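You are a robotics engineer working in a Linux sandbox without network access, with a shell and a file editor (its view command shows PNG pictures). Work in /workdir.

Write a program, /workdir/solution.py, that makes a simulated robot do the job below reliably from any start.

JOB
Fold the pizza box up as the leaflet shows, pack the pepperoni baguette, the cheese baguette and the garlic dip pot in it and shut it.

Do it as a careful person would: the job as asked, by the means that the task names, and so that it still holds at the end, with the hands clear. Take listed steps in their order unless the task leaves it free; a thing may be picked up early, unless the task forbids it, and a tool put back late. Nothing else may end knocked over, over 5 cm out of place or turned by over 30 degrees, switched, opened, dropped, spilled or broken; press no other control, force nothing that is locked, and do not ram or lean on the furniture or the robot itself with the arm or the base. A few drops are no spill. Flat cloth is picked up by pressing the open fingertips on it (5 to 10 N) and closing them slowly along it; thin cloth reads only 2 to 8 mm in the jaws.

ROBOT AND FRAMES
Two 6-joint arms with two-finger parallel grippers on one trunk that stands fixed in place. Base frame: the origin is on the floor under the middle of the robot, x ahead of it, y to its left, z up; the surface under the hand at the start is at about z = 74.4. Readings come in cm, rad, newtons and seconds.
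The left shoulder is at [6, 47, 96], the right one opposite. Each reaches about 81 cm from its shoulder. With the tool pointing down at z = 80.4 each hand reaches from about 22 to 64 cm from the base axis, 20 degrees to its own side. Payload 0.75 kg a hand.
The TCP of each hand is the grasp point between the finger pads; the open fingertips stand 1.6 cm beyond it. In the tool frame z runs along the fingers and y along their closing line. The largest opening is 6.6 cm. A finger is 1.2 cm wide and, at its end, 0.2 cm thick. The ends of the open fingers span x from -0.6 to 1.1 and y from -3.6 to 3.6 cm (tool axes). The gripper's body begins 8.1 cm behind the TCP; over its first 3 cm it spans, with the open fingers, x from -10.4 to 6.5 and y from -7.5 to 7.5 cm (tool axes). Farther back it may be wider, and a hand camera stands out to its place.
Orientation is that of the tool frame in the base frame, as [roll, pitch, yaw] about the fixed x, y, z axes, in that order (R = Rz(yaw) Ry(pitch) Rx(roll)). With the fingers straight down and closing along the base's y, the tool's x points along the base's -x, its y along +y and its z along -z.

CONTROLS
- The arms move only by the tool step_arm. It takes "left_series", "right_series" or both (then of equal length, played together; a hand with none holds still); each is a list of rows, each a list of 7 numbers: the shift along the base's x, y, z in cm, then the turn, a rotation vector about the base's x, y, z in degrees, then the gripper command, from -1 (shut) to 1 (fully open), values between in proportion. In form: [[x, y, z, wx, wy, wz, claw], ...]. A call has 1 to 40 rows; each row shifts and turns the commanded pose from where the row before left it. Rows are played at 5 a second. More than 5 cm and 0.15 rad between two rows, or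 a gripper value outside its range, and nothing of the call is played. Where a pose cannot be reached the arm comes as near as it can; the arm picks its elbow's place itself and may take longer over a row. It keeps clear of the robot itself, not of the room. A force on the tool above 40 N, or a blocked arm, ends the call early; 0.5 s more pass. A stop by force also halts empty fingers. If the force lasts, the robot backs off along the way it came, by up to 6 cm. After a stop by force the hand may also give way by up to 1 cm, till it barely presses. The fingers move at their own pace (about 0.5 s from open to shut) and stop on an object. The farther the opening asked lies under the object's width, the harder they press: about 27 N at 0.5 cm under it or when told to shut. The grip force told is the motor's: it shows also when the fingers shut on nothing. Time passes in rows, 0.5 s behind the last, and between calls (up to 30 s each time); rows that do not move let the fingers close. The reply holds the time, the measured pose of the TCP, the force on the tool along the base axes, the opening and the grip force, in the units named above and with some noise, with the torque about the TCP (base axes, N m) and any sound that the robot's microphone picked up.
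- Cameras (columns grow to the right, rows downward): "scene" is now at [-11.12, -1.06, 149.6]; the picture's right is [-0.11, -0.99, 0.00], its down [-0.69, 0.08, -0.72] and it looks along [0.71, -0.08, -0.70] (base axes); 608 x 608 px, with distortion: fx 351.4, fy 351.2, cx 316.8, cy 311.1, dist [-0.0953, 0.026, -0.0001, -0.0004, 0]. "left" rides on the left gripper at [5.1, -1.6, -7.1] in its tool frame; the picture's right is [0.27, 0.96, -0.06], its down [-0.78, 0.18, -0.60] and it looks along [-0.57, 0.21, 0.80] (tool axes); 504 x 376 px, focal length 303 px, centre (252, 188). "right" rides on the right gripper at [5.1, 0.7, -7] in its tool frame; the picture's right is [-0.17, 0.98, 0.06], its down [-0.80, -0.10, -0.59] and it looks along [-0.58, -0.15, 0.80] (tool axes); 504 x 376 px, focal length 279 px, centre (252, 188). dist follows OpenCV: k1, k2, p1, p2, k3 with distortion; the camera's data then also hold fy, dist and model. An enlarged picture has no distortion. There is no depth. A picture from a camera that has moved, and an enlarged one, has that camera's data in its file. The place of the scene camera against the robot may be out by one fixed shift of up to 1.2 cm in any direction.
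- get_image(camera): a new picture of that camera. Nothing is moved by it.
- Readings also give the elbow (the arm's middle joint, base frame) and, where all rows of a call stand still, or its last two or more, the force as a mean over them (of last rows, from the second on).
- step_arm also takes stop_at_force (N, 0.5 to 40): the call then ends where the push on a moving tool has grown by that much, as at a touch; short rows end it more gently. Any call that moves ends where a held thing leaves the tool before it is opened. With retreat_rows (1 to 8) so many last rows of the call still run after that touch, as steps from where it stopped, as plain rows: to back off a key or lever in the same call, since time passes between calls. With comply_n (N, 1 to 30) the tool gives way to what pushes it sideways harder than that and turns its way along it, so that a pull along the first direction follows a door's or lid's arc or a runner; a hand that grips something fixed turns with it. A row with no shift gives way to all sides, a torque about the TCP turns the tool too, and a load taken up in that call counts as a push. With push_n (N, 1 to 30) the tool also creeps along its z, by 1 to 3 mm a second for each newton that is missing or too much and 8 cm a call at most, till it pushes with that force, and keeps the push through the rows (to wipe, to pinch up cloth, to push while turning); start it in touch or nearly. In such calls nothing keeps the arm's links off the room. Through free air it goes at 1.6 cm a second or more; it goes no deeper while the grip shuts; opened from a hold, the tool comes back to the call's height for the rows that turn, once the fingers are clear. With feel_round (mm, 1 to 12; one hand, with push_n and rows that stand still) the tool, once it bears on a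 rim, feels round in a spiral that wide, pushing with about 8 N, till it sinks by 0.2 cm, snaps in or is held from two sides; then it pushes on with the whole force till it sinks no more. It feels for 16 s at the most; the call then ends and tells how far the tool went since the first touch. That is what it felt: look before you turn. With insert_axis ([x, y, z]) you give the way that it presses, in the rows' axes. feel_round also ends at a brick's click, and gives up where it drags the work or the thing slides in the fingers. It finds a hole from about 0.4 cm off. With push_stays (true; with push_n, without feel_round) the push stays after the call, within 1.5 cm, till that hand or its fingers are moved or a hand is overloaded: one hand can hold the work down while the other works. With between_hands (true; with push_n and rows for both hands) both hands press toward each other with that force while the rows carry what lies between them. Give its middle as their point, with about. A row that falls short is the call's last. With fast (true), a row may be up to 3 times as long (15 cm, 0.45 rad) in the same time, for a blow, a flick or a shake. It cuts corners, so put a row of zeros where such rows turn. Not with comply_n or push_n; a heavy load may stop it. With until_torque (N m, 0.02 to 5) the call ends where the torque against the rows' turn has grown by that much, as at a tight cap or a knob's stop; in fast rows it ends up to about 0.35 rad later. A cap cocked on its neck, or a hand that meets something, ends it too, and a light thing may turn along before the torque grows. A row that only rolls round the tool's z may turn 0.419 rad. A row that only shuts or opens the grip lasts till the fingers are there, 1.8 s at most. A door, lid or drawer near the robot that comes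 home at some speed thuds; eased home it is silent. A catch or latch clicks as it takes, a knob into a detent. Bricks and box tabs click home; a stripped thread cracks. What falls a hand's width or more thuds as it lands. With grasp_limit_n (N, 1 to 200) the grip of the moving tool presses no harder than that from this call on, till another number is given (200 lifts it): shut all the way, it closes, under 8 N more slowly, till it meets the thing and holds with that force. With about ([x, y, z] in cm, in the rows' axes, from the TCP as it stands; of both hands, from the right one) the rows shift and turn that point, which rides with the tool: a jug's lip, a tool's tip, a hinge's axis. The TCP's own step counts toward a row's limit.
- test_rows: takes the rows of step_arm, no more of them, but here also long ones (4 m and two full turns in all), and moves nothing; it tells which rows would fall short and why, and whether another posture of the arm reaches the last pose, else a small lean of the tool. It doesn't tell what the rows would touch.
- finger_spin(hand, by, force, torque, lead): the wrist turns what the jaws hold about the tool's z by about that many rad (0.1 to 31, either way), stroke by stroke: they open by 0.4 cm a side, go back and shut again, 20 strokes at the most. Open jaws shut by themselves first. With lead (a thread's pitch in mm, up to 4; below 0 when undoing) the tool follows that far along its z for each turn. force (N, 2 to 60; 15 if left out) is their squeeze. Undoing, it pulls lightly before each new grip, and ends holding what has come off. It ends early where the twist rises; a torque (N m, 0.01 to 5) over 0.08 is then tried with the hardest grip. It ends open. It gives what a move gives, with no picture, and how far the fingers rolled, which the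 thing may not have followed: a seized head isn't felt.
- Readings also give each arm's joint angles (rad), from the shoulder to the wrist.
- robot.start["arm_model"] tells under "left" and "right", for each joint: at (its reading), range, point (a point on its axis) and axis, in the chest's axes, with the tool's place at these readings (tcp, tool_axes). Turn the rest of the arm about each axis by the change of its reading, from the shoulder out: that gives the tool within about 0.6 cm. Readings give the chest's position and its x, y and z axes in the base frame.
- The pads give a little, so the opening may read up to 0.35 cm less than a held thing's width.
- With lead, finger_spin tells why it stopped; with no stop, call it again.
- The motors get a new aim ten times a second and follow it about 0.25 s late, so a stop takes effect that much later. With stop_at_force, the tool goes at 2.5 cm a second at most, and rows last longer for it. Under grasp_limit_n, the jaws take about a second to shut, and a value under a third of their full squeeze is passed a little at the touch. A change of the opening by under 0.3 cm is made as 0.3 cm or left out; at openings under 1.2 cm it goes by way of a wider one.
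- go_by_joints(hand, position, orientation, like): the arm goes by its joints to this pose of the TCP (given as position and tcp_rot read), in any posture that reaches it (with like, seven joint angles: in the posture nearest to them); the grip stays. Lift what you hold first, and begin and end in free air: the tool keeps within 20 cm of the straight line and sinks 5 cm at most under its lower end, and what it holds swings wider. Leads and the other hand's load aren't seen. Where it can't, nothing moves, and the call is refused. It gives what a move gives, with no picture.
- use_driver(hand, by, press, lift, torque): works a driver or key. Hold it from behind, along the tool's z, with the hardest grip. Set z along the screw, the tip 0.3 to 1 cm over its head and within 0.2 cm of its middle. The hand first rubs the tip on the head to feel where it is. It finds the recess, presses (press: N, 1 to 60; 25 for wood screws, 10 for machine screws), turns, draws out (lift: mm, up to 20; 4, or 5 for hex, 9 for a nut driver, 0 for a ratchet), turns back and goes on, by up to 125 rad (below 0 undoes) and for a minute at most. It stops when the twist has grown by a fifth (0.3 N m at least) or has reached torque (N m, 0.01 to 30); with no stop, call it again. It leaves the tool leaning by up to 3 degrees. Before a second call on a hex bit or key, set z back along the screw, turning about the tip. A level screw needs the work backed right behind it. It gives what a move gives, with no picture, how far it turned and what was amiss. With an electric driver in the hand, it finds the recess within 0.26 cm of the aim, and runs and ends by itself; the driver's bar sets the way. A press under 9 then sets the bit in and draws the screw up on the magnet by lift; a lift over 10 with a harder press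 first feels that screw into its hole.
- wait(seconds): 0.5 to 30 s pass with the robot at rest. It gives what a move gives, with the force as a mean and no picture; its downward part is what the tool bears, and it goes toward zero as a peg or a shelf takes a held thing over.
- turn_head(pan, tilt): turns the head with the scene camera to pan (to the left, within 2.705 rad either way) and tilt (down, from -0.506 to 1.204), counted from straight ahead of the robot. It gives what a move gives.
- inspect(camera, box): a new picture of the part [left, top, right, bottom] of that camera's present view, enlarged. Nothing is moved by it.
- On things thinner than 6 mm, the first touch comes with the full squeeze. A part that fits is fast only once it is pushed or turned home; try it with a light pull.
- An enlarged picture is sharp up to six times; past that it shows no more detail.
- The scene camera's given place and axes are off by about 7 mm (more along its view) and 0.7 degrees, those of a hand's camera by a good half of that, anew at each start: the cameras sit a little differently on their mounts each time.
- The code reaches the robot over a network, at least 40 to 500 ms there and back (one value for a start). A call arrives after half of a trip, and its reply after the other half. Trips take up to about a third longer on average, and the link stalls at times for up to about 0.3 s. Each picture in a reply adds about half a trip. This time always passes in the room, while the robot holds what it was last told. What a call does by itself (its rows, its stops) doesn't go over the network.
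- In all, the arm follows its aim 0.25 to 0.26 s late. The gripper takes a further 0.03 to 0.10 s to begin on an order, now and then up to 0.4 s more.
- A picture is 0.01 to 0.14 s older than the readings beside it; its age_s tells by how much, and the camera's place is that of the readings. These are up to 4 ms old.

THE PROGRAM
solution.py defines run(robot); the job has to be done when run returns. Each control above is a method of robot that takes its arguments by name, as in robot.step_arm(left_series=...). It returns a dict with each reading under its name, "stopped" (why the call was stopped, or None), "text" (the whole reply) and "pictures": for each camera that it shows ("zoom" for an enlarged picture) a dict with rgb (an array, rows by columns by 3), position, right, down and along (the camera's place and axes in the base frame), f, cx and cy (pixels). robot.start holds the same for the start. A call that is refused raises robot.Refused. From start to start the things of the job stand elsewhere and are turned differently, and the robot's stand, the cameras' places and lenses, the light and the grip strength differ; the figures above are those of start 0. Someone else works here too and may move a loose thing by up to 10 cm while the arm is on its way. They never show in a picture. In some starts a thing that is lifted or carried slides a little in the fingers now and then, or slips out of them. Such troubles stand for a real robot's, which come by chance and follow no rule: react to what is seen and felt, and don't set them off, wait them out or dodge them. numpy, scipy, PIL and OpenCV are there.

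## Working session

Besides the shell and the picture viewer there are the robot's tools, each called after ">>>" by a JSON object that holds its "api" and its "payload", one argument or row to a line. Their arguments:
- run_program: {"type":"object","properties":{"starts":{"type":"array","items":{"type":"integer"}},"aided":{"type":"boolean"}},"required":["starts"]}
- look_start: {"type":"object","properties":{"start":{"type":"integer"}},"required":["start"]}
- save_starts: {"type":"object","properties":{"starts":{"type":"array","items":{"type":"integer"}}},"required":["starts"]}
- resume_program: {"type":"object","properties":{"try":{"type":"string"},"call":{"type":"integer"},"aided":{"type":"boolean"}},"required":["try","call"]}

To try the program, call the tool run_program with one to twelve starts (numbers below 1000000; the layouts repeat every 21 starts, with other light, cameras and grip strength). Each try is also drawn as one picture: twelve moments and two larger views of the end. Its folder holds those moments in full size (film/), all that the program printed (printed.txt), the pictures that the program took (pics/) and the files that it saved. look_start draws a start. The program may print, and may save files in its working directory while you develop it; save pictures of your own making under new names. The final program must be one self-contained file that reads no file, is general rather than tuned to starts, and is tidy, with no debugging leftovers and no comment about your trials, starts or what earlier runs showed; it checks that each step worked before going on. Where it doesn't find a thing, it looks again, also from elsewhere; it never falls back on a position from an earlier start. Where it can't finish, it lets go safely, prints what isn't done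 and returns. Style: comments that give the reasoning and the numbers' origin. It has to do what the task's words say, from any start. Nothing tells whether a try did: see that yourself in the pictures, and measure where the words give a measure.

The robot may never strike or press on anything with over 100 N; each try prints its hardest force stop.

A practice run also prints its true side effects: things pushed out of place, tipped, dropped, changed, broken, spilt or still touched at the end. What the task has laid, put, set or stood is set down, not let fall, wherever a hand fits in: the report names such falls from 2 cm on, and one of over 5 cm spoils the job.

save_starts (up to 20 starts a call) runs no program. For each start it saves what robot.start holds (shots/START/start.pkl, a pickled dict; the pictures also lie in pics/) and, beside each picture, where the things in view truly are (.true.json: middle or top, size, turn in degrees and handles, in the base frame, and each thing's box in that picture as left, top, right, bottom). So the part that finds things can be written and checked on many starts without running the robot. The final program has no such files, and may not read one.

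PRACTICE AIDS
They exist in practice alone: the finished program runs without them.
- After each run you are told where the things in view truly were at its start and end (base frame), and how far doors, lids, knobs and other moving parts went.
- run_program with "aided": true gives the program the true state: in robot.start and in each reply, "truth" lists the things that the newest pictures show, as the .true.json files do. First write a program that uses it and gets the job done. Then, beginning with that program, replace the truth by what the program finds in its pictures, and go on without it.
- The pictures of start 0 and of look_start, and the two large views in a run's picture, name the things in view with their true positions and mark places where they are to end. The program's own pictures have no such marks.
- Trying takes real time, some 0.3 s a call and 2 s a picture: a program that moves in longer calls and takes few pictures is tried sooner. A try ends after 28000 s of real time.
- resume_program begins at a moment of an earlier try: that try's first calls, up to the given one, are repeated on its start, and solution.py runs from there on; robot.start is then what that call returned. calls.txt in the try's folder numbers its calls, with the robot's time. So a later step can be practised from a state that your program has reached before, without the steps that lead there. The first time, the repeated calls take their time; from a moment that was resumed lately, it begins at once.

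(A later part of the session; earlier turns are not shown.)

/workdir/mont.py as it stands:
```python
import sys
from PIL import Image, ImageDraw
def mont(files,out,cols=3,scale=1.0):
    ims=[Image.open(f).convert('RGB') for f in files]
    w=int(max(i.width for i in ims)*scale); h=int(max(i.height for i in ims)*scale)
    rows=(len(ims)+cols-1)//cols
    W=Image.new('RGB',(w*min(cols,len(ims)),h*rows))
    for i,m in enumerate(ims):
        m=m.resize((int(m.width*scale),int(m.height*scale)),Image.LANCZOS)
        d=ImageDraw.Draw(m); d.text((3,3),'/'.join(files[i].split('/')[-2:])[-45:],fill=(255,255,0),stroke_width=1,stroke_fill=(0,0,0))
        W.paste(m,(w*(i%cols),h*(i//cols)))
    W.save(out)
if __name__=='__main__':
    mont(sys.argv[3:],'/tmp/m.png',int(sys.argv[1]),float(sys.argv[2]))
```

>>> {"api": "run_program", "payload": {
  "starts": [327,328,329,330,331,332]
}}

```text
start 327: the program ran to its end; ended at 2158 s after 981 calls; force stops 0; side effects: none; picture: runs/097_start327/film.png
truly, at the start (base frame, cm): pizza box middle [47.2, -3.8, 74.8], turned 19.0 degrees; pepperoni baguette middle [67.8, -46.6, 75.9], turned -21.0 degrees; pizza box inside top [47.1, -3.7, 74.9], turned 19.0 degrees; cheese baguette middle [71.6, -35.5, 75.9], turned 156.0 degrees; garlic dip pot middle [38.3, 47.2, 75.9], turned -109.0 degrees; pizza box left back ear middle [31.0, 4.3, 74.8], turned to 0.0 degrees (shut 90.0, open 0.0); pizza box back wall middle [42.9, 8.5, 74.8], turned to -0.0 degrees (shut 90.0, open 0.0); pizza box left lid wing middle [27.7, 16.8, 74.8], turned to 0.0 degrees (shut 90.0, open 0.0); pizza box lid middle [38.7, 20.3, 74.8], turned to 0.0 degrees (shut 90.0, open 0.0); pizza box left side middle [35.3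, -8.0, 74.8], turned to 0.0 degrees (shut 90.0, open 0.0); pizza box left front ear middle [39.7, -20.5, 74.8], turned to -0.0 degrees (shut 90.0, open 0.0); pizza box right back ear middle [54.7, 12.6, 74.8], turned to 0.0 degrees (shut 90.0, open 0.0); pizza box right lid wing middle [49.5, 24.5, 74.8], turned to 0.0 degrees (shut 90.0, open 0.0); pizza box lid flap middle [34.7, 31.8, 74.8], turned to 0.0 degrees (shut 90.0, open 0.0); pizza box right side middle [59.1, 0.3, 74.8], turned to 0.0 degrees (shut 90.0, open 0.0); pizza box front wall middle [51.5, -16.2, 74.8], turned to -0.0 degrees (shut 90.0, open 0.0)
truly, at the end (base frame, cm): pizza box middle [42.8, -10.2, 74.8], turned -1.0 degrees; garlic dip pot middle [43.0, -4.2, 76.2], turned -110.0 degrees
truly, parts that move: pizza box left back ear turns from 90 (shut) to 0 (open) degrees: 0 at the start, -17.5 to 172 on the way, 90.2 at the end; pizza box back wall turns from 90 (shut) to 0 (open) degrees: -0 at the start, -0 to 90.7 on the way, 87.6 at the end; pizza box left lid wing turns from 90 (shut) to 0 (open) degrees: 0 at the start, 0 to 162.7 on the way, 95.6 at the end; pizza box lid turns from 90 (shut) to 0 (open) degrees: 0 at the start, -2.3 to 93.8 on the way, 93.8 at the end; pizza box left side turns from 90 (shut) to 0 (open) degrees: 0 at the start, 0 to 142.2 on the way, 90.2 at the end; pizza box left front ear turns from 90 (shut) to 0 (open) degrees: -0 at the start, -17.5 to 172 on the way, 89.6 at the end; pizza box right back ear turns from 90 (shut) to 0 (open) degrees: 0 at the start, -3.5 to 172 on the way, 90.3 at the end; pizza box right lid wing turns from 90 (shut) to 0 (open) degrees: 0 at the start, 0 to 169.3 on the way, 98.8 at the end
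The box is folded, packed and shut.

start 328: the program ran to its end; ended at 2049 s after 813 calls; force stops 0; side effects: none; picture: runs/097_start328/film.png
truly, at the start (base frame, cm): pizza box middle [42.5, -9.9, 73.4], turned 30.0 degrees; pepperoni baguette middle [43.2, -41.0, 74.6], turned 31.0 degrees; pizza box inside top [42.4, -9.7, 73.6], turned 30.0 degrees; cheese baguette middle [49.6, -48.3, 74.6], turned 55.0 degrees; garlic dip pot middle [35.3, 44.9, 74.6], turned 150.0 degrees; baking tray middle [45.3, -44.9, 73.8], turned 58.0 degrees; pizza box left front ear middle [38.1, -27.6, 73.4], turned to -0.0 degrees (shut 90.0, open 0.0); pizza box back wall middle [36.0, 1.5, 73.4], turned to -0.0 degrees (shut 90.0, open 0.0); pizza box inner wall middle [51.6, -26.0, 73.4], turned to 0.0 degrees (shut 90.0, open 0.0); pizza box lid middle [29.8, 12.4, 73.4], turned to 0.0 degrees (shut 90.0, open 0.0); pizza box wall top middle [50.3, -23.6, 73.4], turned to 0.0 degrees (shut 90.0, open 0.0); pizza box front wall middle [48.9, -21.3, 73.4], turned to -0.0 degrees (shut 90.0, open 0.0); pizza box right back ear middle [46.9, 7.6, 73.4], turned to 0.0 degrees (shut 90.0, open 0.0); pizza box right lid wing middle [39.7, 18.4, 73.4], turned to 0.0 degrees (shut 90.0, open 0.0); pizza box left back ear middle [25.1, -4.8, 73.4], turned to 0.0 degrees (shut 90.0, open 0.0); pizza box left lid wing middle [19.5, 6.9, 73.4], turned to 0.0 degrees (shut 90.0, open 0.0)
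truly, at the end (base frame, cm): pizza box middle [43.0, -9.7, 73.4], turned -2.0 degrees; garlic dip pot middle [43.1, -3.8, 74.9], turned 149.0 degrees; baking tray middle [45.2, -45.0, 73.8], turned 58.0 degrees
truly, parts that move: pizza box left front ear turns from 90 (shut) to 0 (open) degrees: -0 at the start, -14 to 172 on the way, 89.6 at the end; pizza box back wall turns from 90 (shut) to 0 (open) degrees: -0 at the start, -0 to 90.7 on the way, 87.5 at the end; pizza box inner wall turns from 90 (shut) to 0 (open) degrees: 0 at the start, 0 to 108.7 on the way, 95.8 at the end; pizza box lid turns from 90 (shut) to 0 (open) degrees: 0 at the start, -2.3 to 93.7 on the way, 93.7 at the end; pizza box wall top turns from 90 (shut) to 0 (open) degrees: 0 at the start, 0 to 101.3 on the way, 83.3 at the end; pizza box front wall turns from 90 (shut) to 0 (open) degrees: -0 at the start, -1.9 to 90.8 on the way, 89.4 at the end; pizza box right back ear turns from 90 (shut) to 0 (open) degrees: 0 at the start, -1.5 to 172 on the way, 89.5 at the end; pizza box right lid wing turns from 90 (shut) to 0 (open) degrees: 0 at the start, 0 to 169.3 on the way, 97.7 at the end
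The box is folded, packed and shut.

start 329: the program ran to its end; ended at 2259 s after 843 calls; force stops 0; side effects: none; picture: runs/097_start329/film.png
truly, at the start (base frame, cm): pizza box middle [37.2, 8.2, 74.7], turned -162.0 degrees; pepperoni baguette middle [66.4, -46.8, 75.9], turned 28.0 degrees; pizza box inside top [37.3, 8.1, 74.9], turned -162.0 degrees; cheese baguette middle [59.7, -43.6, 75.9], turned -131.0 degrees; garlic dip pot middle [35.5, 35.4, 75.8], turned 77.0 degrees; pizza box right lid wing middle [34.1, -20.0, 74.7], turned to 0.0 degrees (shut 90.0, open 0.0); pizza box lid middle [45.1, -16.2, 74.7], turned to 0.0 degrees (shut 90.0, open 0.0); pizza box right back ear middle [29.3, -8.0, 74.7], turned to 0.0 degrees (shut 90.0, open 0.0); pizza box lid flap middle [48.8, -27.7, 74.7], turned to 0.0 degrees (shut 90.0, open 0.0); pizza box back wall middle [41.2, -4.2, 74.7], turned to -0.0 degrees (shut 90.0, open 0.0); pizza box right side middle [25.2, 4.4, 74.7], turned to 0.0 degrees (shut 90.0, open 0.0); pizza box left lid wing middle [56.2, -12.9, 74.7], turned to 0.0 degrees (shut 90.0, open 0.0); pizza box right front ear middle [21.2, 17.0, 74.7], turned to -0.0 degrees (shut 90.0, open 0.0); pizza box front wall middle [33.2, 20.7, 74.7], turned to -0.0 degrees (shut 90.0, open 0.0); pizza box wall top middle [32.3, 23.3, 74.7], turned to 0.0 degrees (shut 90.0, open 0.0); pizza box left back ear middle [53.1, -0.3, 74.7], turned to 0.0 degrees (shut 90.0, open 0.0)
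truly, at the end (base frame, cm): pizza box middle [42.4, 8.8, 74.7], turned -180.0 degrees; cheese baguette middle [38.1, 7.2, 75.8], turned -82.0 degrees; garlic dip pot middle [42.5, 14.6, 76.1], turned 78.0 degrees; baking tray middle [62.9, -45.1, 75.1], turned 65.0 degrees; paper napkins middle [68.2, 60.1, 81.5], turned -70.0 degrees
truly, parts that move: pizza box right lid wing turns from 90 (shut) to 0 (open) degrees: 0 at the start, 0 to 161.6 on the way, 94.8 at the end; pizza box lid turns from 90 (shut) to 0 (open) degrees: 0 at the start, -2.6 to 94.2 on the way, 94.2 at the end; pizza box right back ear turns from 90 (shut) to 0 (open) degrees: 0 at the start, -8.2 to 172 on the way, 89.4 at the end; pizza box lid flap turns from 90 (shut) to 0 (open) degrees: 0 at the start, 0 to 101 on the way, 85.5 at the end; pizza box back wall turns from 90 (shut) to 0 (open) degrees: -0 at the start, -0 to 90.7 on the way, 87.5 at the end; pizza box right side turns from 90 (shut) to 0 (open) degrees: 0 at the start, 0 to 138.4 on the way, 89.7 at the end; pizza box left lid wing turns from 90 (shut) to 0 (open) degrees: 0 at the start, 0 to 164.4 on the way, 96.5 at the end; pizza box right front ear turns from 90 (shut) to 0 (open) degrees: -0 at the start, -8.2 to 172 on the way, 89.6 at the end
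The box is folded, packed and shut.

start 330: the program ran to its end; ended at 2461 s after 882 calls; force stops 0; side effects: none; picture: runs/097_start330/film.png
truly, at the start (base frame, cm): pizza box middle [48.6, -1.0, 73.4], turned 13.0 degrees; pepperoni baguette middle [50.9, -32.6, 74.6], turned 112.0 degrees; pizza box inside top [48.5, -0.8, 73.5], turned 13.0 degrees; cheese baguette middle [58.5, -40.2, 74.6], turned -139.0 degrees; garlic dip pot middle [64.2, 43.2, 74.4], turned -44.0 degrees; pizza box left back ear middle [33.4, 8.8, 73.4], turned to 0.0 degrees (shut 90.0, open 0.0); pizza box left front ear middle [39.5, -16.8, 73.4], turned to -0.0 degrees (shut 90.0, open 0.0); pizza box wall top middle [52.3, -16.4, 73.4], turned to 0.0 degrees (shut 90.0, open 0.0); pizza box left side middle [36.4, -3.9, 73.4], turned to 0.0 degrees (shut 90.0, open 0.0); pizza box back wall middle [45.5, 11.7, 73.4], turned to -0.0 degrees (shut 90.0, open 0.0); pizza box inner wall middle [52.9, -19.0, 73.4], turned to 0.0 degrees (shut 90.0, open 0.0); pizza box front wall middle [51.6, -13.7, 73.4], turned to -0.0 degrees (shut 90.0, open 0.0); pizza box left lid wing middle [31.3, 21.6, 73.4], turned to 0.0 degrees (shut 90.0, open 0.0); pizza box lid middle [42.6, 23.9, 73.4], turned to 0.0 degrees (shut 90.0, open 0.0); baking tray middle [54.6, -35.6, 73.7], turned 51.0 degrees; pizza box right back ear middle [57.8, 14.6, 73.4], turned to 0.0 degrees (shut 90.0, open 0.0)
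truly, at the end (base frame, cm): pizza box middle [39.1, -13.0, 73.4], turned 4.0 degrees; garlic dip pot middle [38.6, -7.7, 74.7], turned -87.0 degrees; pizza box wall top middle [39.8, -23.4, 78.2], turned to 86.1 degrees (shut 90.0, open 0.0); pizza box front wall middle [39.8, -23.7, 75.8], turned to 89.4 degrees (shut 90.0, open 0.0); baking tray middle [54.6, -35.6, 73.7], turned 51.0 degrees; pizza box inner wall middle [39.8, -23.0, 75.9], turned to 93.1 degrees (shut 90.0, open 0.0); pizza box lid flap middle [39.7, -22.5, 75.6], turned to 85.7 degrees (shut 90.0, open 0.0)
truly, parts that move: pizza box left back ear turns from 90 (shut) to 0 (open) degrees: 0 at the start, -0.5 to 172 on the way, 89.4 at the end; pizza box left front ear turns from 90 (shut) to 0 (open) degrees: -0 at the start, -0.6 to 172 on the way, 89.6 at the end; pizza box wall top turns from 90 (shut) to 0 (open) degrees: 0 at the start, 0 to 102.6 on the way, 86.1 at the end; pizza box left side turns from 90 (shut) to 0 (open) degrees: 0 at the start, 0 to 134.5 on the way, 90.2 at the end; pizza box back wall turns from 90 (shut) to 0 (open) degrees: -0 at the start, -5.7 to 90.7 on the way, 87.5 at the end; pizza box inner wall turns from 90 (shut) to 0 (open) degrees: 0 at the start, 0 to 109.4 on the way, 93.1 at the end; pizza box front wall turns from 90 (shut) to 0 (open) degrees: -0 at the start, -0.8 to 90.9 on the way, 89.4 at the end; pizza box left lid wing turns from 90 (shut) to 0 (open) degrees: 0 at the start, 0 to 158.9 on the way, 92.7 at the end
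The box is folded, packed and shut.

start 331: the program ran to its end; ended at 1852 s after 753 calls; force stops 1, the hardest at 40 N; side effects: none; picture: runs/097_start331/film.png
truly, at the start (base frame, cm): pizza box middle [47.1, -10.6, 74.4], turned 2.0 degrees; pepperoni baguette middle [36.9, -42.8, 75.6], turned 71.0 degrees; pizza box inside top [47.1, -10.4, 74.6], turned 2.0 degrees; cheese baguette middle [45.4, -47.8, 75.6], turned 33.0 degrees; garlic dip pot middle [62.5, 28.5, 75.5], turned -72.0 degrees; pizza box left back ear middle [34.1, 1.9, 74.4], turned to 0.0 degrees (shut 90.0, open 0.0); pizza box left lid wing middle [34.5, 14.9, 74.4], turned to 0.0 degrees (shut 90.0, open 0.0); pizza box back wall middle [46.6, 2.5, 74.4], turned to -0.0 degrees (shut 90.0, open 0.0); pizza box lid middle [46.1, 15.0, 74.4], turned to 0.0 degrees (shut 90.0, open 0.0); pizza box left side middle [34.5, -11.1, 74.4], turned to 0.0 degrees (shut 90.0, open 0.0); pizza box left front ear middle [35.0, -24.3, 74.4], turned to -0.0 degrees (shut 90.0, open 0.0); pizza box inner wall middle [47.8, -29.1, 74.4], turned to 0.0 degrees (shut 90.0, open 0.0); pizza box wall top middle [47.7, -26.4, 74.4], turned to 0.0 degrees (shut 90.0, open 0.0); pizza box front wall middle [47.6, -23.7, 74.4], turned to -0.0 degrees (shut 90.0, open 0.0); pizza box right back ear middle [59.1, 2.9, 74.4], turned to 0.0 degrees (shut 90.0, open 0.0); baking tray middle [41.4, -46.5, 74.7], turned -108.0 degrees
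truly, at the end (base frame, cm): pizza box middle [42.2, -9.7, 74.4], turned 0.0 degrees; garlic dip pot middle [42.2, -3.7, 75.8], turned -118.0 degrees; baking tray middle [41.4, -46.5, 74.7], turned -108.0 degrees
truly, parts that move: pizza box left back ear turns from 90 (shut) to 0 (open) degrees: 0 at the start, -11.3 to 172 on the way, 89.6 at the end; pizza box left lid wing turns from 90 (shut) to 0 (open) degrees: 0 at the start, -1.2 to 156.2 on the way, 91.4 at the end; pizza box back wall turns from 90 (shut) to 0 (open) degrees: -0 at the start, -1.1 to 90.7 on the way, 88.3 at the end; pizza box lid turns from 90 (shut) to 0 (open) degrees: 0 at the start, -2.4 to 93.1 on the way, 93.1 at the end; pizza box left side turns from 90 (shut) to 0 (open) degrees: 0 at the start, 0 to 139.9 on the way, 89.4 at the end; pizza box left front ear turns from 90 (shut) to 0 (open) degrees: -0 at the start, -11.3 to 172 on the way, 89.6 at the end; pizza box inner wall turns from 90 (shut) to 0 (open) degrees: 0 at the start, 0 to 109.8 on the way, 94.8 at the end; pizza box wall top turns from 90 (shut) to 0 (open) degrees: 0 at the start, -0.1 to 104.1 on the way, 84.3 at the end
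The box is folded, packed and shut.

start 332: the program ran to its end; ended at 2055 s after 814 calls; force stops 0; side effects: none; picture: runs/097_start332/film.png
truly, at the start (base frame, cm): pizza box middle [37.5, -6.8, 73.4], turned 32.0 degrees; pepperoni baguette middle [58.6, -43.0, 74.5], turned 100.0 degrees; pizza box inside top [37.4, -6.7, 73.5], turned 32.0 degrees; cheese baguette middle [67.6, -46.7, 74.5], turned -129.0 degrees; garlic dip pot middle [38.7, 40.4, 74.5], turned 98.0 degrees; pizza box inner wall middle [47.3, -22.5, 73.4], turned to 0.0 degrees (shut 90.0, open 0.0); pizza box back wall middle [30.5, 4.3, 73.4], turned to -0.0 degrees (shut 90.0, open 0.0); pizza box wall top middle [45.8, -20.2, 73.4], turned to -0.0 degrees (shut 90.0, open 0.0); pizza box left front ear middle [33.8, -24.7, 73.4], turned to 0.0 degrees (shut 90.0, open 0.0); pizza box front wall middle [44.4, -17.9, 73.4], turned to -0.0 degrees (shut 90.0, open 0.0); pizza box lid middle [23.9, 14.9, 73.4], turned to 0.0 degrees (shut 90.0, open 0.0); pizza box right back ear middle [41.2, 10.9, 73.4], turned to 0.0 degrees (shut 90.0, open 0.0); pizza box left side middle [26.8, -13.5, 73.4], turned to 0.0 degrees (shut 90.0, open 0.0); pizza box right lid wing middle [33.5, 21.4, 73.4], turned to 0.0 degrees (shut 90.0, open 0.0); pizza box right side middle [48.1, -0.1, 73.4], turned to 0.0 degrees (shut 90.0, open 0.0); pizza box right front ear middle [55.1, -11.4, 73.4], turned to -0.0 degrees (shut 90.0, open 0.0)
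truly, at the end (base frame, cm): pizza box middle [42.8, -7.4, 73.4], turned -9.0 degrees; garlic dip pot middle [44.0, -1.8, 74.8], turned 97.0 degrees; baking tray middle [62.6, -44.4, 73.8], turned 61.0 degrees
truly, parts that move: pizza box inner wall turns from 90 (shut) to 0 (open) degrees: 0 at the start, 0 to 108.9 on the way, 95.9 at the end; pizza box back wall turns from 90 (shut) to 0 (open) degrees: -0 at the start, -0.7 to 90.7 on the way, 87.6 at the end; pizza box wall top turns from 90 (shut) to 0 (open) degrees: -0 at the start, -0.6 to 102.2 on the way, 83.2 at the end; pizza box left front ear turns from 90 (shut) to 0 (open) degrees: 0 at the start, -1.1 to 172 on the way, 89.6 at the end; pizza box front wall turns from 90 (shut) to 0 (open) degrees: -0 at the start, -1.8 to 90.9 on the way, 89.4 at the end; pizza box lid turns from 90 (shut) to 0 (open) degrees: 0 at the start, -2.3 to 94.2 on the way, 94.2 at the end; pizza box right back ear turns from 90 (shut) to 0 (open) degrees: 0 at the start, -7 to 172 on the way, 89.5 at the end; pizza box left side turns from 90 (shut) to 0 (open) degrees: 0 at the start, 0 to 134.8 on the way, 90.2 at the end
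The box is folded, packed and shut.
```

```bash
cd /workdir && for s in 327 328 329 330 331 332; do ls runs/097_start$s/pics/*zoom.png | sort -V | tail -2; done > /tmp/fl.txt; python3 mont.py 4 0.55 $(cat /tmp/fl.txt); cat runs/097_start*/printed.txt
```

```text
The box is folded, packed and shut.
The box is folded, packed and shut.
The box is folded, packed and shut.
The box is folded, packed and shut.
The box is folded, packed and shut.
The box is folded, packed and shut.
```

View /tmp/m.png

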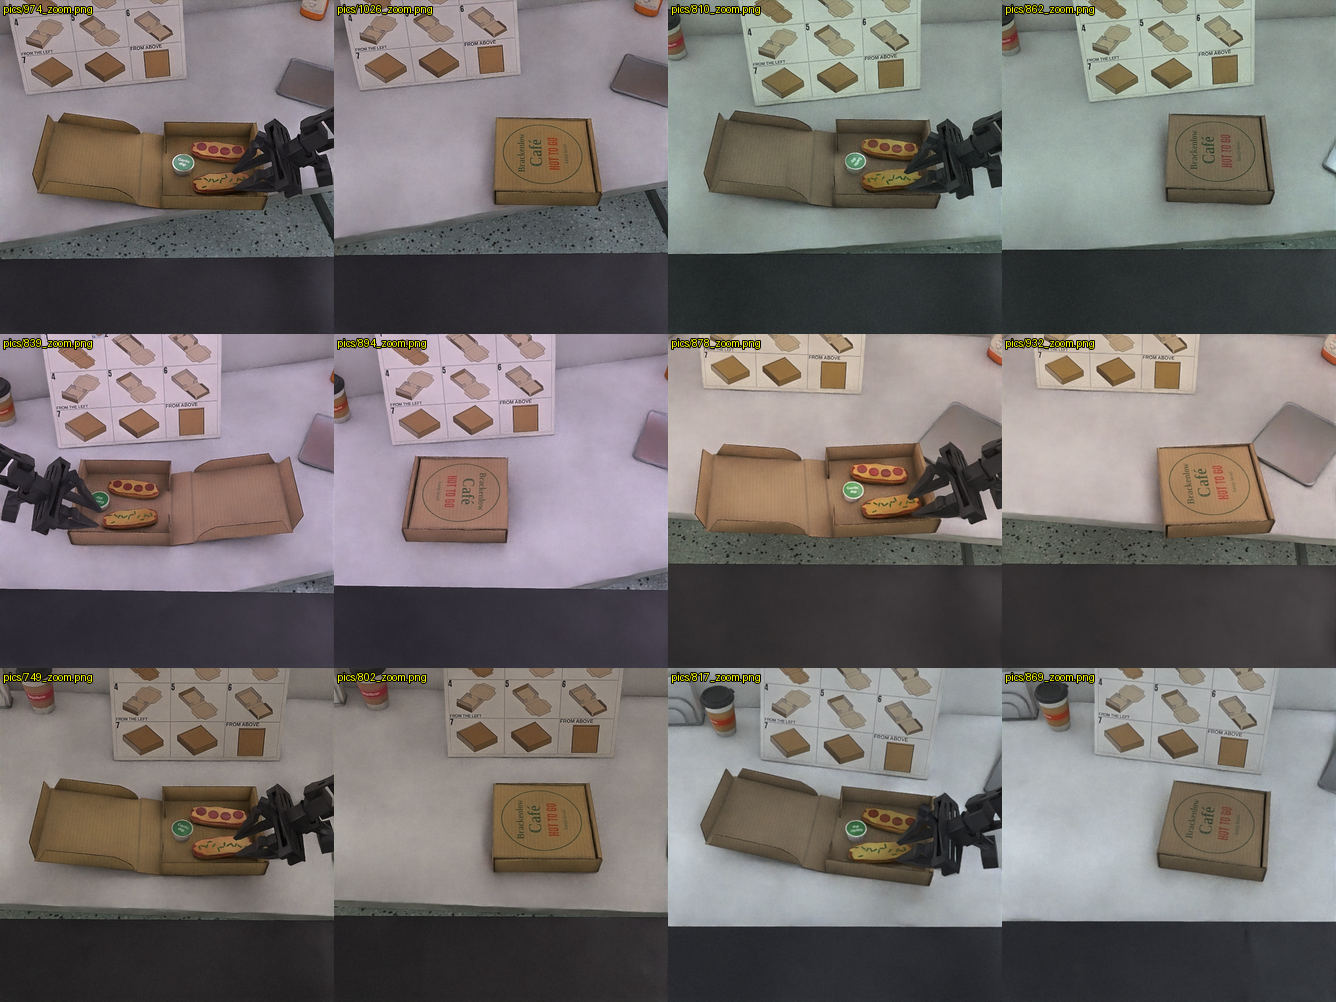

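>>> {"api": "run_program", "payload": {
  "starts": [333,334,335,336,337,338,342]
}}

```text
start 333: the program ran to its end; ended at 2015 s after 838 calls; force stops 1, the hardest at 40 N; side effects: none; picture: runs/098_start333/film.png
truly, at the start (base frame, cm): pizza box middle [37.5, -13.2, 75.1], turned -6.0 degrees; pepperoni baguette middle [43.5, -45.2, 76.2], turned 6.0 degrees; pizza box inside top [37.5, -13.1, 75.2], turned -6.0 degrees; cheese baguette middle [48.0, -53.7, 76.2], turned 16.0 degrees; garlic dip pot middle [54.4, 24.2, 76.2], turned 171.0 degrees; pizza box back wall middle [38.9, -0.2, 75.1], turned to -0.0 degrees (shut 90.0, open 0.0); pizza box left back ear middle [26.4, 1.0, 75.1], turned to 0.0 degrees (shut 90.0, open 0.0); pizza box lid middle [40.2, 12.3, 75.1], turned to 0.0 degrees (shut 90.0, open 0.0); pizza box left lid wing middle [28.7, 13.8, 75.1], turned to 0.0 degrees (shut 90.0, open 0.0); pizza box left side middle [25.0, -11.9, 75.1], turned to 0.0 degrees (shut 90.0, open 0.0); pizza box right back ear middle [51.3, -1.6, 75.1], turned to 0.0 degrees (shut 90.0, open 0.0); pizza box inner wall middle [35.5, -31.6, 75.1], turned to 0.0 degrees (shut 90.0, open 0.0); pizza box wall top middle [35.8, -29.0, 75.1], turned to 0.0 degrees (shut 90.0, open 0.0); pizza box right lid wing middle [51.7, 11.4, 75.1], turned to 0.0 degrees (shut 90.0, open 0.0); pizza box front wall middle [36.1, -26.2, 75.1], turned to -0.0 degrees (shut 90.0, open 0.0); pizza box right side middle [50.0, -14.6, 75.1], turned to 0.0 degrees (shut 90.0, open 0.0)
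truly, at the end (base frame, cm): pizza box middle [40.3, -12.3, 75.1], turned 2.0 degrees; garlic dip pot middle [40.3, -6.5, 76.5], turned 171.0 degrees; baking tray middle [46.0, -50.6, 75.4], turned -161.0 degrees; pizza box wall top middle [40.7, -22.7, 79.9], turned to 86.5 degrees (shut 90.0, open 0.0); pizza box front wall middle [40.7, -23.0, 77.5], turned to 89.4 degrees (shut 90.0, open 0.0); pizza box inner wall middle [40.7, -22.3, 77.6], turned to 92.6 degrees (shut 90.0, open 0.0)
truly, parts that move: pizza box back wall turns from 90 (shut) to 0 (open) degrees: -0 at the start, -4.5 to 90.6 on the way, 87.5 at the end; pizza box left back ear turns from 90 (shut) to 0 (open) degrees: 0 at the start, -10.1 to 172 on the way, 89.4 at the end; pizza box lid turns from 90 (shut) to 0 (open) degrees: 0 at the start, -2.2 to 93.6 on the way, 93.6 at the end; pizza box left lid wing turns from 90 (shut) to 0 (open) degrees: 0 at the start, 0 to 163 on the way, 96.6 at the end; pizza box left side turns from 90 (shut) to 0 (open) degrees: 0 at the start, 0 to 139.4 on the way, 90.2 at the end; pizza box right back ear turns from 90 (shut) to 0 (open) degrees: 0 at the start, -8.8 to 172 on the way, 89.5 at the end; pizza box inner wall turns from 90 (shut) to 0 (open) degrees: 0 at the start, 0 to 109.5 on the way, 92.6 at the end; pizza box wall top turns from 90 (shut) to 0 (open) degrees: 0 at the start, 0 to 103.3 on the way, 86.5 at the end
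The box is folded, packed and shut.

start 334: the program ran to its end; ended at 1856 s after 770 calls; force stops 1, the hardest at 40 N; side effects: none; picture: runs/098_start334/film.png
truly, at the start (base frame, cm): pizza box middle [45.2, 3.3, 74.8], turned 3.0 degrees; pepperoni baguette middle [59.9, -44.7, 75.9], turned 176.0 degrees; pizza box inside top [45.2, 3.5, 74.9], turned 3.0 degrees; cheese baguette middle [62.7, -37.8, 75.9], turned 3.0 degrees; garlic dip pot middle [27.0, 43.1, 75.8], turned 91.0 degrees; pizza box left front ear middle [33.3, -10.5, 74.8], turned to -0.0 degrees (shut 90.0, open 0.0); pizza box left side middle [32.6, 2.8, 74.8], turned to 0.0 degrees (shut 90.0, open 0.0); pizza box left back ear middle [32.1, 15.8, 74.8], turned to 0.0 degrees (shut 90.0, open 0.0); pizza box inner wall middle [46.0, -15.1, 74.8], turned to 0.0 degrees (shut 90.0, open 0.0); pizza box wall top middle [45.9, -12.5, 74.8], turned to 0.0 degrees (shut 90.0, open 0.0); pizza box front wall middle [45.8, -9.7, 74.8], turned to -0.0 degrees (shut 90.0, open 0.0); pizza box back wall middle [44.6, 16.4, 74.8], turned to -0.0 degrees (shut 90.0, open 0.0); pizza box left lid wing middle [32.4, 28.7, 74.8], turned to 0.0 degrees (shut 90.0, open 0.0); pizza box right front ear middle [58.3, -9.3, 74.8], turned to -0.0 degrees (shut 90.0, open 0.0); pizza box lid middle [44.0, 28.9, 74.8], turned to 0.0 degrees (shut 90.0, open 0.0); pizza box right side middle [57.7, 3.9, 74.8], turned to 0.0 degrees (shut 90.0, open 0.0)
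truly, at the end (base frame, cm): pizza box middle [41.5, -9.2, 74.8], turned -2.0 degrees; garlic dip pot middle [42.0, -3.2, 76.1], turned 134.0 degrees
truly, parts that move: pizza box left front ear turns from 90 (shut) to 0 (open) degrees: -0 at the start, -11.1 to 172 on the way, 89.6 at the end; pizza box left side turns from 90 (shut) to 0 (open) degrees: 0 at the start, 0 to 139.8 on the way, 89.8 at the end; pizza box left back ear turns from 90 (shut) to 0 (open) degrees: 0 at the start, -11.1 to 172 on the way, 89.6 at the end; pizza box inner wall turns from 90 (shut) to 0 (open) degrees: 0 at the start, 0 to 109 on the way, 93.2 at the end; pizza box wall top turns from 90 (shut) to 0 (open) degrees: 0 at the start, -0.1 to 103.5 on the way, 85.9 at the end; pizza box front wall turns from 90 (shut) to 0 (open) degrees: -0 at the start, -1.6 to 90.8 on the way, 89.4 at the end; pizza box back wall turns from 90 (shut) to 0 (open) degrees: -0 at the start, -0.4 to 90.7 on the way, 88.3 at the end; pizza box left lid wing turns from 90 (shut) to 0 (open) degrees: 0 at the start, 0 to 161.4 on the way, 94.4 at the end
The box is folded, packed and shut.

start 335: the program ran to its end; ended at 1816 s after 745 calls; force stops 0; side effects: none; picture: runs/098_start335/film.png
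truly, at the start (base frame, cm): pizza box middle [43.8, -14.0, 73.6], turned 0.0 degrees; pepperoni baguette middle [26.7, -51.3, 74.7], turned -25.0 degrees; pizza box inside top [43.8, -13.9, 73.7], turned 0.0 degrees; cheese baguette middle [27.4, -59.3, 74.7], turned -25.0 degrees; garlic dip pot middle [51.1, 33.7, 74.6], turned -63.0 degrees; pizza box left back ear middle [31.3, -1.0, 73.6], turned to 0.0 degrees (shut 90.0, open 0.0); baking tray middle [26.7, -54.8, 73.9], turned -8.0 degrees; pizza box left side middle [31.2, -14.0, 73.6], turned to 0.0 degrees (shut 90.0, open 0.0); pizza box left lid wing middle [32.3, 12.0, 73.6], turned to 0.0 degrees (shut 90.0, open 0.0); pizza box back wall middle [43.8, -1.0, 73.6], turned to -0.0 degrees (shut 90.0, open 0.0); pizza box inner wall middle [43.7, -32.5, 73.6], turned to 0.0 degrees (shut 90.0, open 0.0); pizza box wall top middle [43.7, -29.8, 73.6], turned to 0.0 degrees (shut 90.0, open 0.0); pizza box left front ear middle [31.1, -27.2, 73.6], turned to -0.0 degrees (shut 90.0, open 0.0); pizza box lid middle [43.9, 11.6, 73.6], turned to 0.0 degrees (shut 90.0, open 0.0); pizza box front wall middle [43.7, -27.1, 73.6], turned to -0.0 degrees (shut 90.0, open 0.0); pizza box right back ear middle [56.4, -1.1, 73.6], turned to 0.0 degrees (shut 90.0, open 0.0)
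truly, at the end (base frame, cm): pizza box middle [42.2, -8.5, 73.6], turned -1.0 degrees; garlic dip pot middle [42.3, -2.7, 74.9], turned -64.0 degrees; baking tray middle [26.7, -54.8, 73.9], turned -8.0 degrees
truly, parts that move: pizza box left back ear turns from 90 (shut) to 0 (open) degrees: 0 at the start, -8.1 to 172 on the way, 89.4 at the end; pizza box left side turns from 90 (shut) to 0 (open) degrees: 0 at the start, 0 to 138.4 on the way, 90.4 at the end; pizza box left lid wing turns from 90 (shut) to 0 (open) degrees: 0 at the start, 0 to 161.2 on the way, 94.5 at the end; pizza box back wall turns from 90 (shut) to 0 (open) degrees: -0 at the start, -6 to 90.8 on the way, 87.5 at the end; pizza box inner wall turns from 90 (shut) to 0 (open) degrees: 0 at the start, 0 to 109.4 on the way, 94.4 at the end; pizza box wall top turns from 90 (shut) to 0 (open) degrees: 0 at the start, 0 to 102.2 on the way, 84.7 at the end; pizza box left front ear turns from 90 (shut) to 0 (open) degrees: -0 at the start, -8.2 to 172 on the way, 89.6 at the end; pizza box lid turns from 90 (shut) to 0 (open) degrees: 0 at the start, -2.4 to 93.8 on the way, 93.8 at the end
The box is folded, packed and shut.

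start 336: the program ran to its end; ended at 1711 s after 767 calls; force stops 1, the hardest at 40 N; side effects: none; picture: runs/098_start336/film.png
truly, at the start (base frame, cm): pizza box middle [41.9, -10.1, 74.5], turned -8.0 degrees; pepperoni baguette middle [44.8, -55.5, 75.6], turned -104.0 degrees; pizza box inside top [41.9, -10.0, 74.7], turned -8.0 degrees; cheese baguette middle [33.3, -50.2, 75.6], turned -112.0 degrees; garlic dip pot middle [41.2, 39.2, 75.5], turned -126.0 degrees; pizza box left back ear middle [31.2, 4.5, 74.5], turned to 0.0 degrees (shut 90.0, open 0.0); pizza box back wall middle [43.6, 2.8, 74.5], turned to -0.0 degrees (shut 90.0, open 0.0); pizza box inner wall middle [39.3, -28.5, 74.5], turned to 0.0 degrees (shut 90.0, open 0.0); pizza box wall top middle [39.7, -25.8, 74.5], turned to 0.0 degrees (shut 90.0, open 0.0); pizza box front wall middle [40.1, -23.1, 74.5], turned to -0.0 degrees (shut 90.0, open 0.0); pizza box left side middle [29.4, -8.4, 74.5], turned to 0.0 degrees (shut 90.0, open 0.0); pizza box left front ear middle [27.6, -21.6, 74.5], turned to -0.0 degrees (shut 90.0, open 0.0); pizza box left lid wing middle [33.9, 17.1, 74.5], turned to 0.0 degrees (shut 90.0, open 0.0); pizza box lid middle [45.3, 15.2, 74.5], turned to 0.0 degrees (shut 90.0, open 0.0); pizza box right back ear middle [56.0, 1.1, 74.5], turned to 0.0 degrees (shut 90.0, open 0.0); pizza box right front ear middle [52.5, -25.0, 74.5], turned to -0.0 degrees (shut 90.0, open 0.0)
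truly, at the end (base frame, cm): pizza box middle [41.5, -10.7, 74.5], turned 8.0 degrees; garlic dip pot middle [40.8, -4.8, 75.8], turned -126.0 degrees; baking tray middle [40.5, -52.6, 74.9], turned 72.0 degrees; pizza box wall top middle [42.9, -20.9, 79.4], turned to 82.9 degrees (shut 90.0, open 0.0); pizza box front wall middle [42.9, -21.3, 77.0], turned to 89.5 degrees (shut 90.0, open 0.0)
truly, parts that move: pizza box left back ear turns from 90 (shut) to 0 (open) degrees: 0 at the start, -10.4 to 172 on the way, 89.6 at the end; pizza box back wall turns from 90 (shut) to 0 (open) degrees: -0 at the start, -0 to 90.7 on the way, 87.5 at the end; pizza box inner wall turns from 90 (shut) to 0 (open) degrees: 0 at the start, 0 to 107.1 on the way, 96.2 at the end; pizza box wall top turns from 90 (shut) to 0 (open) degrees: 0 at the start, -0.1 to 102.9 on the way, 82.9 at the end; pizza box front wall turns from 90 (shut) to 0 (open) degrees: -0 at the start, -2.6 to 90.8 on the way, 89.5 at the end; pizza box left side turns from 90 (shut) to 0 (open) degrees: 0 at the start, 0 to 139.5 on the way, 90.2 at the end; pizza box left front ear turns from 90 (shut) to 0 (open) degrees: -0 at the start, -10.4 to 172 on the way, 89.6 at the end; pizza box left lid wing turns from 90 (shut) to 0 (open) degrees: 0 at the start, -0.1 to 164.8 on the way, 98 at the end
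Letting go and looking again: the cheese baguette did not come along.
The box is folded, packed and shut.

start 337: the program ran to its end; ended at 1845 s after 788 calls; force stops 1, the hardest at 40 N; side effects: none; picture: runs/098_start337/film.png
truly, at the start (base frame, cm): pizza box middle [38.3, -14.1, 73.2], turned 24.0 degrees; pepperoni baguette middle [51.7, -44.0, 74.3], turned -9.0 degrees; pizza box inside top [38.2, -14.0, 73.4], turned 24.0 degrees; cheese baguette middle [50.6, -52.5, 74.3], turned -166.0 degrees; garlic dip pot middle [34.8, 40.7, 74.3], turned -45.0 degrees; pizza box left front ear middle [32.3, -31.4, 73.2], turned to -0.0 degrees (shut 90.0, open 0.0); pizza box back wall middle [32.9, -2.2, 73.2], turned to -0.0 degrees (shut 90.0, open 0.0); pizza box lid middle [27.7, 9.2, 73.2], turned to 0.0 degrees (shut 90.0, open 0.0); pizza box wall top middle [44.8, -28.5, 73.2], turned to 0.0 degrees (shut 90.0, open 0.0); pizza box inner wall middle [45.9, -31.0, 73.2], turned to 0.0 degrees (shut 90.0, open 0.0); pizza box front wall middle [43.7, -26.0, 73.2], turned to -0.0 degrees (shut 90.0, open 0.0); pizza box left back ear middle [21.5, -7.5, 73.2], turned to 0.0 degrees (shut 90.0, open 0.0); pizza box right back ear middle [44.3, 2.9, 73.2], turned to 0.0 degrees (shut 90.0, open 0.0); pizza box right lid wing middle [38.1, 14.3, 73.2], turned to 0.0 degrees (shut 90.0, open 0.0); pizza box left side middle [26.8, -19.4, 73.2], turned to 0.0 degrees (shut 90.0, open 0.0); pizza box lid flap middle [22.6, 20.2, 73.2], turned to 0.0 degrees (shut 90.0, open 0.0)
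truly, at the end (base frame, cm): pizza box middle [42.2, -9.5, 73.2], turned -4.0 degrees; garlic dip pot middle [42.6, -3.3, 74.6], turned -46.0 degrees; baking tray middle [51.8, -47.0, 73.6], turned 3.0 degrees; paper napkins middle [67.0, 62.4, 79.6], turned -72.0 degrees
truly, parts that move: pizza box left front ear turns from 90 (shut) to 0 (open) degrees: -0 at the start, -3.7 to 172 on the way, 89.6 at the end; pizza box back wall turns from 90 (shut) to 0 (open) degrees: -0 at the start, -0.8 to 90.7 on the way, 89 at the end; pizza box lid turns from 90 (shut) to 0 (open) degrees: 0 at the start, -2.2 to 91.7 on the way, 91.7 at the end; pizza box wall top turns from 90 (shut) to 0 (open) degrees: 0 at the start, 0 to 99.9 on the way, 83.7 at the end; pizza box inner wall turns from 90 (shut) to 0 (open) degrees: 0 at the start, 0 to 109.4 on the way, 95.4 at the end; pizza box front wall turns from 90 (shut) to 0 (open) degrees: -0 at the start, -2.5 to 90.8 on the way, 89.4 at the end; pizza box left back ear turns from 90 (shut) to 0 (open) degrees: 0 at the start, -3.7 to 172 on the way, 92.1 at the end; pizza box right back ear turns from 90 (shut) to 0 (open) degrees: 0 at the start, -17.5 to 172 on the way, 92.4 at the end
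The box is folded, packed and shut.

start 338: the program ran to its end; ended at 2240 s after 892 calls; force stops 0; side effects: none; picture: runs/098_start338/film.png
truly, at the start (base frame, cm): pizza box middle [42.3, -15.3, 74.6], turned 3.0 degrees; pepperoni baguette middle [29.9, -47.8, 75.7], turned 60.0 degrees; pizza box inside top [42.3, -15.2, 74.8], turned 3.0 degrees; cheese baguette middle [33.3, -55.1, 75.7], turned 27.0 degrees; garlic dip pot middle [49.1, 30.0, 75.7], turned 46.0 degrees; pizza box left back ear middle [29.1, -3.0, 74.6], turned to 0.0 degrees (shut 90.0, open 0.0); pizza box left lid wing middle [29.4, 10.0, 74.6], turned to 0.0 degrees (shut 90.0, open 0.0); pizza box back wall middle [41.6, -2.3, 74.6], turned to -0.0 degrees (shut 90.0, open 0.0); pizza box left side middle [29.7, -16.0, 74.6], turned to 0.0 degrees (shut 90.0, open 0.0); pizza box left front ear middle [30.4, -29.2, 74.6], turned to -0.0 degrees (shut 90.0, open 0.0); pizza box lid middle [41.0, 10.2, 74.6], turned to -0.0 degrees (shut 90.0, open 0.0); pizza box inner wall middle [43.2, -33.8, 74.6], turned to 0.0 degrees (shut 90.0, open 0.0); pizza box wall top middle [43.1, -31.1, 74.6], turned to -0.0 degrees (shut 90.0, open 0.0); pizza box front wall middle [42.9, -28.4, 74.6], turned to -0.0 degrees (shut 90.0, open 0.0); baking tray middle [31.5, -50.9, 74.9], turned -135.0 degrees; pizza box right back ear middle [54.1, -1.7, 74.6], turned to 0.0 degrees (shut 90.0, open 0.0)
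truly, at the end (base frame, cm): pizza box middle [40.4, -9.2, 74.6], turned 8.0 degrees; garlic dip pot middle [39.7, -3.2, 76.0], turned 45.0 degrees; baking tray middle [31.5, -50.9, 74.9], turned -135.0 degrees
truly, parts that move: pizza box left back ear turns from 90 (shut) to 0 (open) degrees: 0 at the start, -13.5 to 172 on the way, 89.6 at the end; pizza box left lid wing turns from 90 (shut) to 0 (open) degrees: 0 at the start, 0 to 162.2 on the way, 94.9 at the end; pizza box back wall turns from 90 (shut) to 0 (open) degrees: -0 at the start, -5.7 to 90.7 on the way, 87.5 at the end; pizza box left side turns from 90 (shut) to 0 (open) degrees: 0 at the start, 0 to 141 on the way, 89.2 at the end; pizza box left front ear turns from 90 (shut) to 0 (open) degrees: -0 at the start, -13.6 to 172 on the way, 89.6 at the end; pizza box lid turns from 90 (shut) to 0 (open) degrees: -0 at the start, -3.7 to 94.1 on the way, 94.1 at the end; pizza box inner wall turns from 90 (shut) to 0 (open) degrees: 0 at the start, 0 to 108.5 on the way, 91.2 at the end; pizza box wall top turns from 90 (shut) to 0 (open) degrees: -0 at the start, -0 to 104.7 on the way, 87.9 at the end
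The box is folded, packed and shut.

start 342: the program ran to its end; ended at 1856 s after 825 calls; force stops 0; side effects: none; picture: runs/098_start342/film.png
truly, at the start (base frame, cm): pizza box middle [49.4, -14.2, 74.5], turned 3.0 degrees; pepperoni baguette middle [47.4, -46.4, 75.7], turned 11.0 degrees; pizza box inside top [49.3, -14.0, 74.6], turned 3.0 degrees; cheese baguette middle [52.2, -53.0, 75.7], turned -159.0 degrees; garlic dip pot middle [53.8, 34.8, 75.5], turned -149.0 degrees; pizza box left back ear middle [36.1, -1.9, 74.5], turned to 0.0 degrees (shut 90.0, open 0.0); pizza box left lid wing middle [36.3, 11.1, 74.5], turned to 0.0 degrees (shut 90.0, open 0.0); pizza box lid middle [47.9, 11.4, 74.5], turned to 0.0 degrees (shut 90.0, open 0.0); pizza box back wall middle [48.6, -1.1, 74.5], turned to -0.0 degrees (shut 90.0, open 0.0); pizza box left front ear middle [37.6, -28.1, 74.5], turned to -0.0 degrees (shut 90.0, open 0.0); pizza box left side middle [36.8, -14.9, 74.5], turned to 0.0 degrees (shut 90.0, open 0.0); pizza box lid flap middle [47.2, 23.5, 74.5], turned to 0.0 degrees (shut 90.0, open 0.0); pizza box front wall middle [50.1, -27.3, 74.5], turned to -0.0 degrees (shut 90.0, open 0.0); pizza box wall top middle [50.2, -30.0, 74.5], turned to 0.0 degrees (shut 90.0, open 0.0); pizza box inner wall middle [50.4, -32.7, 74.5], turned to 0.0 degrees (shut 90.0, open 0.0); pizza box right lid wing middle [59.5, 12.4, 74.5], turned to 0.0 degrees (shut 90.0, open 0.0)
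truly, at the end (base frame, cm): pizza box middle [42.0, -10.5, 74.5], turned 1.0 degrees; garlic dip pot middle [42.1, -4.4, 75.8], turned -149.0 degrees; baking tray middle [48.4, -49.8, 74.8], turned -153.0 degrees; pizza box wall top middle [42.2, -20.8, 79.3], turned to 86.8 degrees (shut 90.0, open 0.0)
truly, parts that move: pizza box left back ear turns from 90 (shut) to 0 (open) degrees: 0 at the start, -8.4 to 172 on the way, 91.9 at the end; pizza box left lid wing turns from 90 (shut) to 0 (open) degrees: 0 at the start, 0 to 160 on the way, 94.9 at the end; pizza box lid turns from 90 (shut) to 0 (open) degrees: 0 at the start, -3.3 to 92.1 on the way, 92.1 at the end; pizza box back wall turns from 90 (shut) to 0 (open) degrees: -0 at the start, -3.7 to 90.7 on the way, 88.9 at the end; pizza box left front ear turns from 90 (shut) to 0 (open) degrees: -0 at the start, -8.4 to 172 on the way, 89.6 at the end; pizza box left side turns from 90 (shut) to 0 (open) degrees: 0 at the start, 0 to 138.5 on the way, 90.7 at the end; pizza box lid flap turns from 90 (shut) to 0 (open) degrees: 0 at the start, 0 to 126.6 on the way, 87.9 at the end; pizza box front wall turns from 90 (shut) to 0 (open) degrees: -0 at the start, -1.6 to 90.8 on the way, 89.4 at the end
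The box is folded, packed and shut.
```

```bash
cd /workdir && for s in 333 334 335 336 337 338 342; do ls runs/098_start$s/pics/*zoom.png | sort -V | tail -2; done > /tmp/fl.txt; python3 mont.py 4 0.5 $(cat /tmp/fl.txt)
```

```text
(no output)
```

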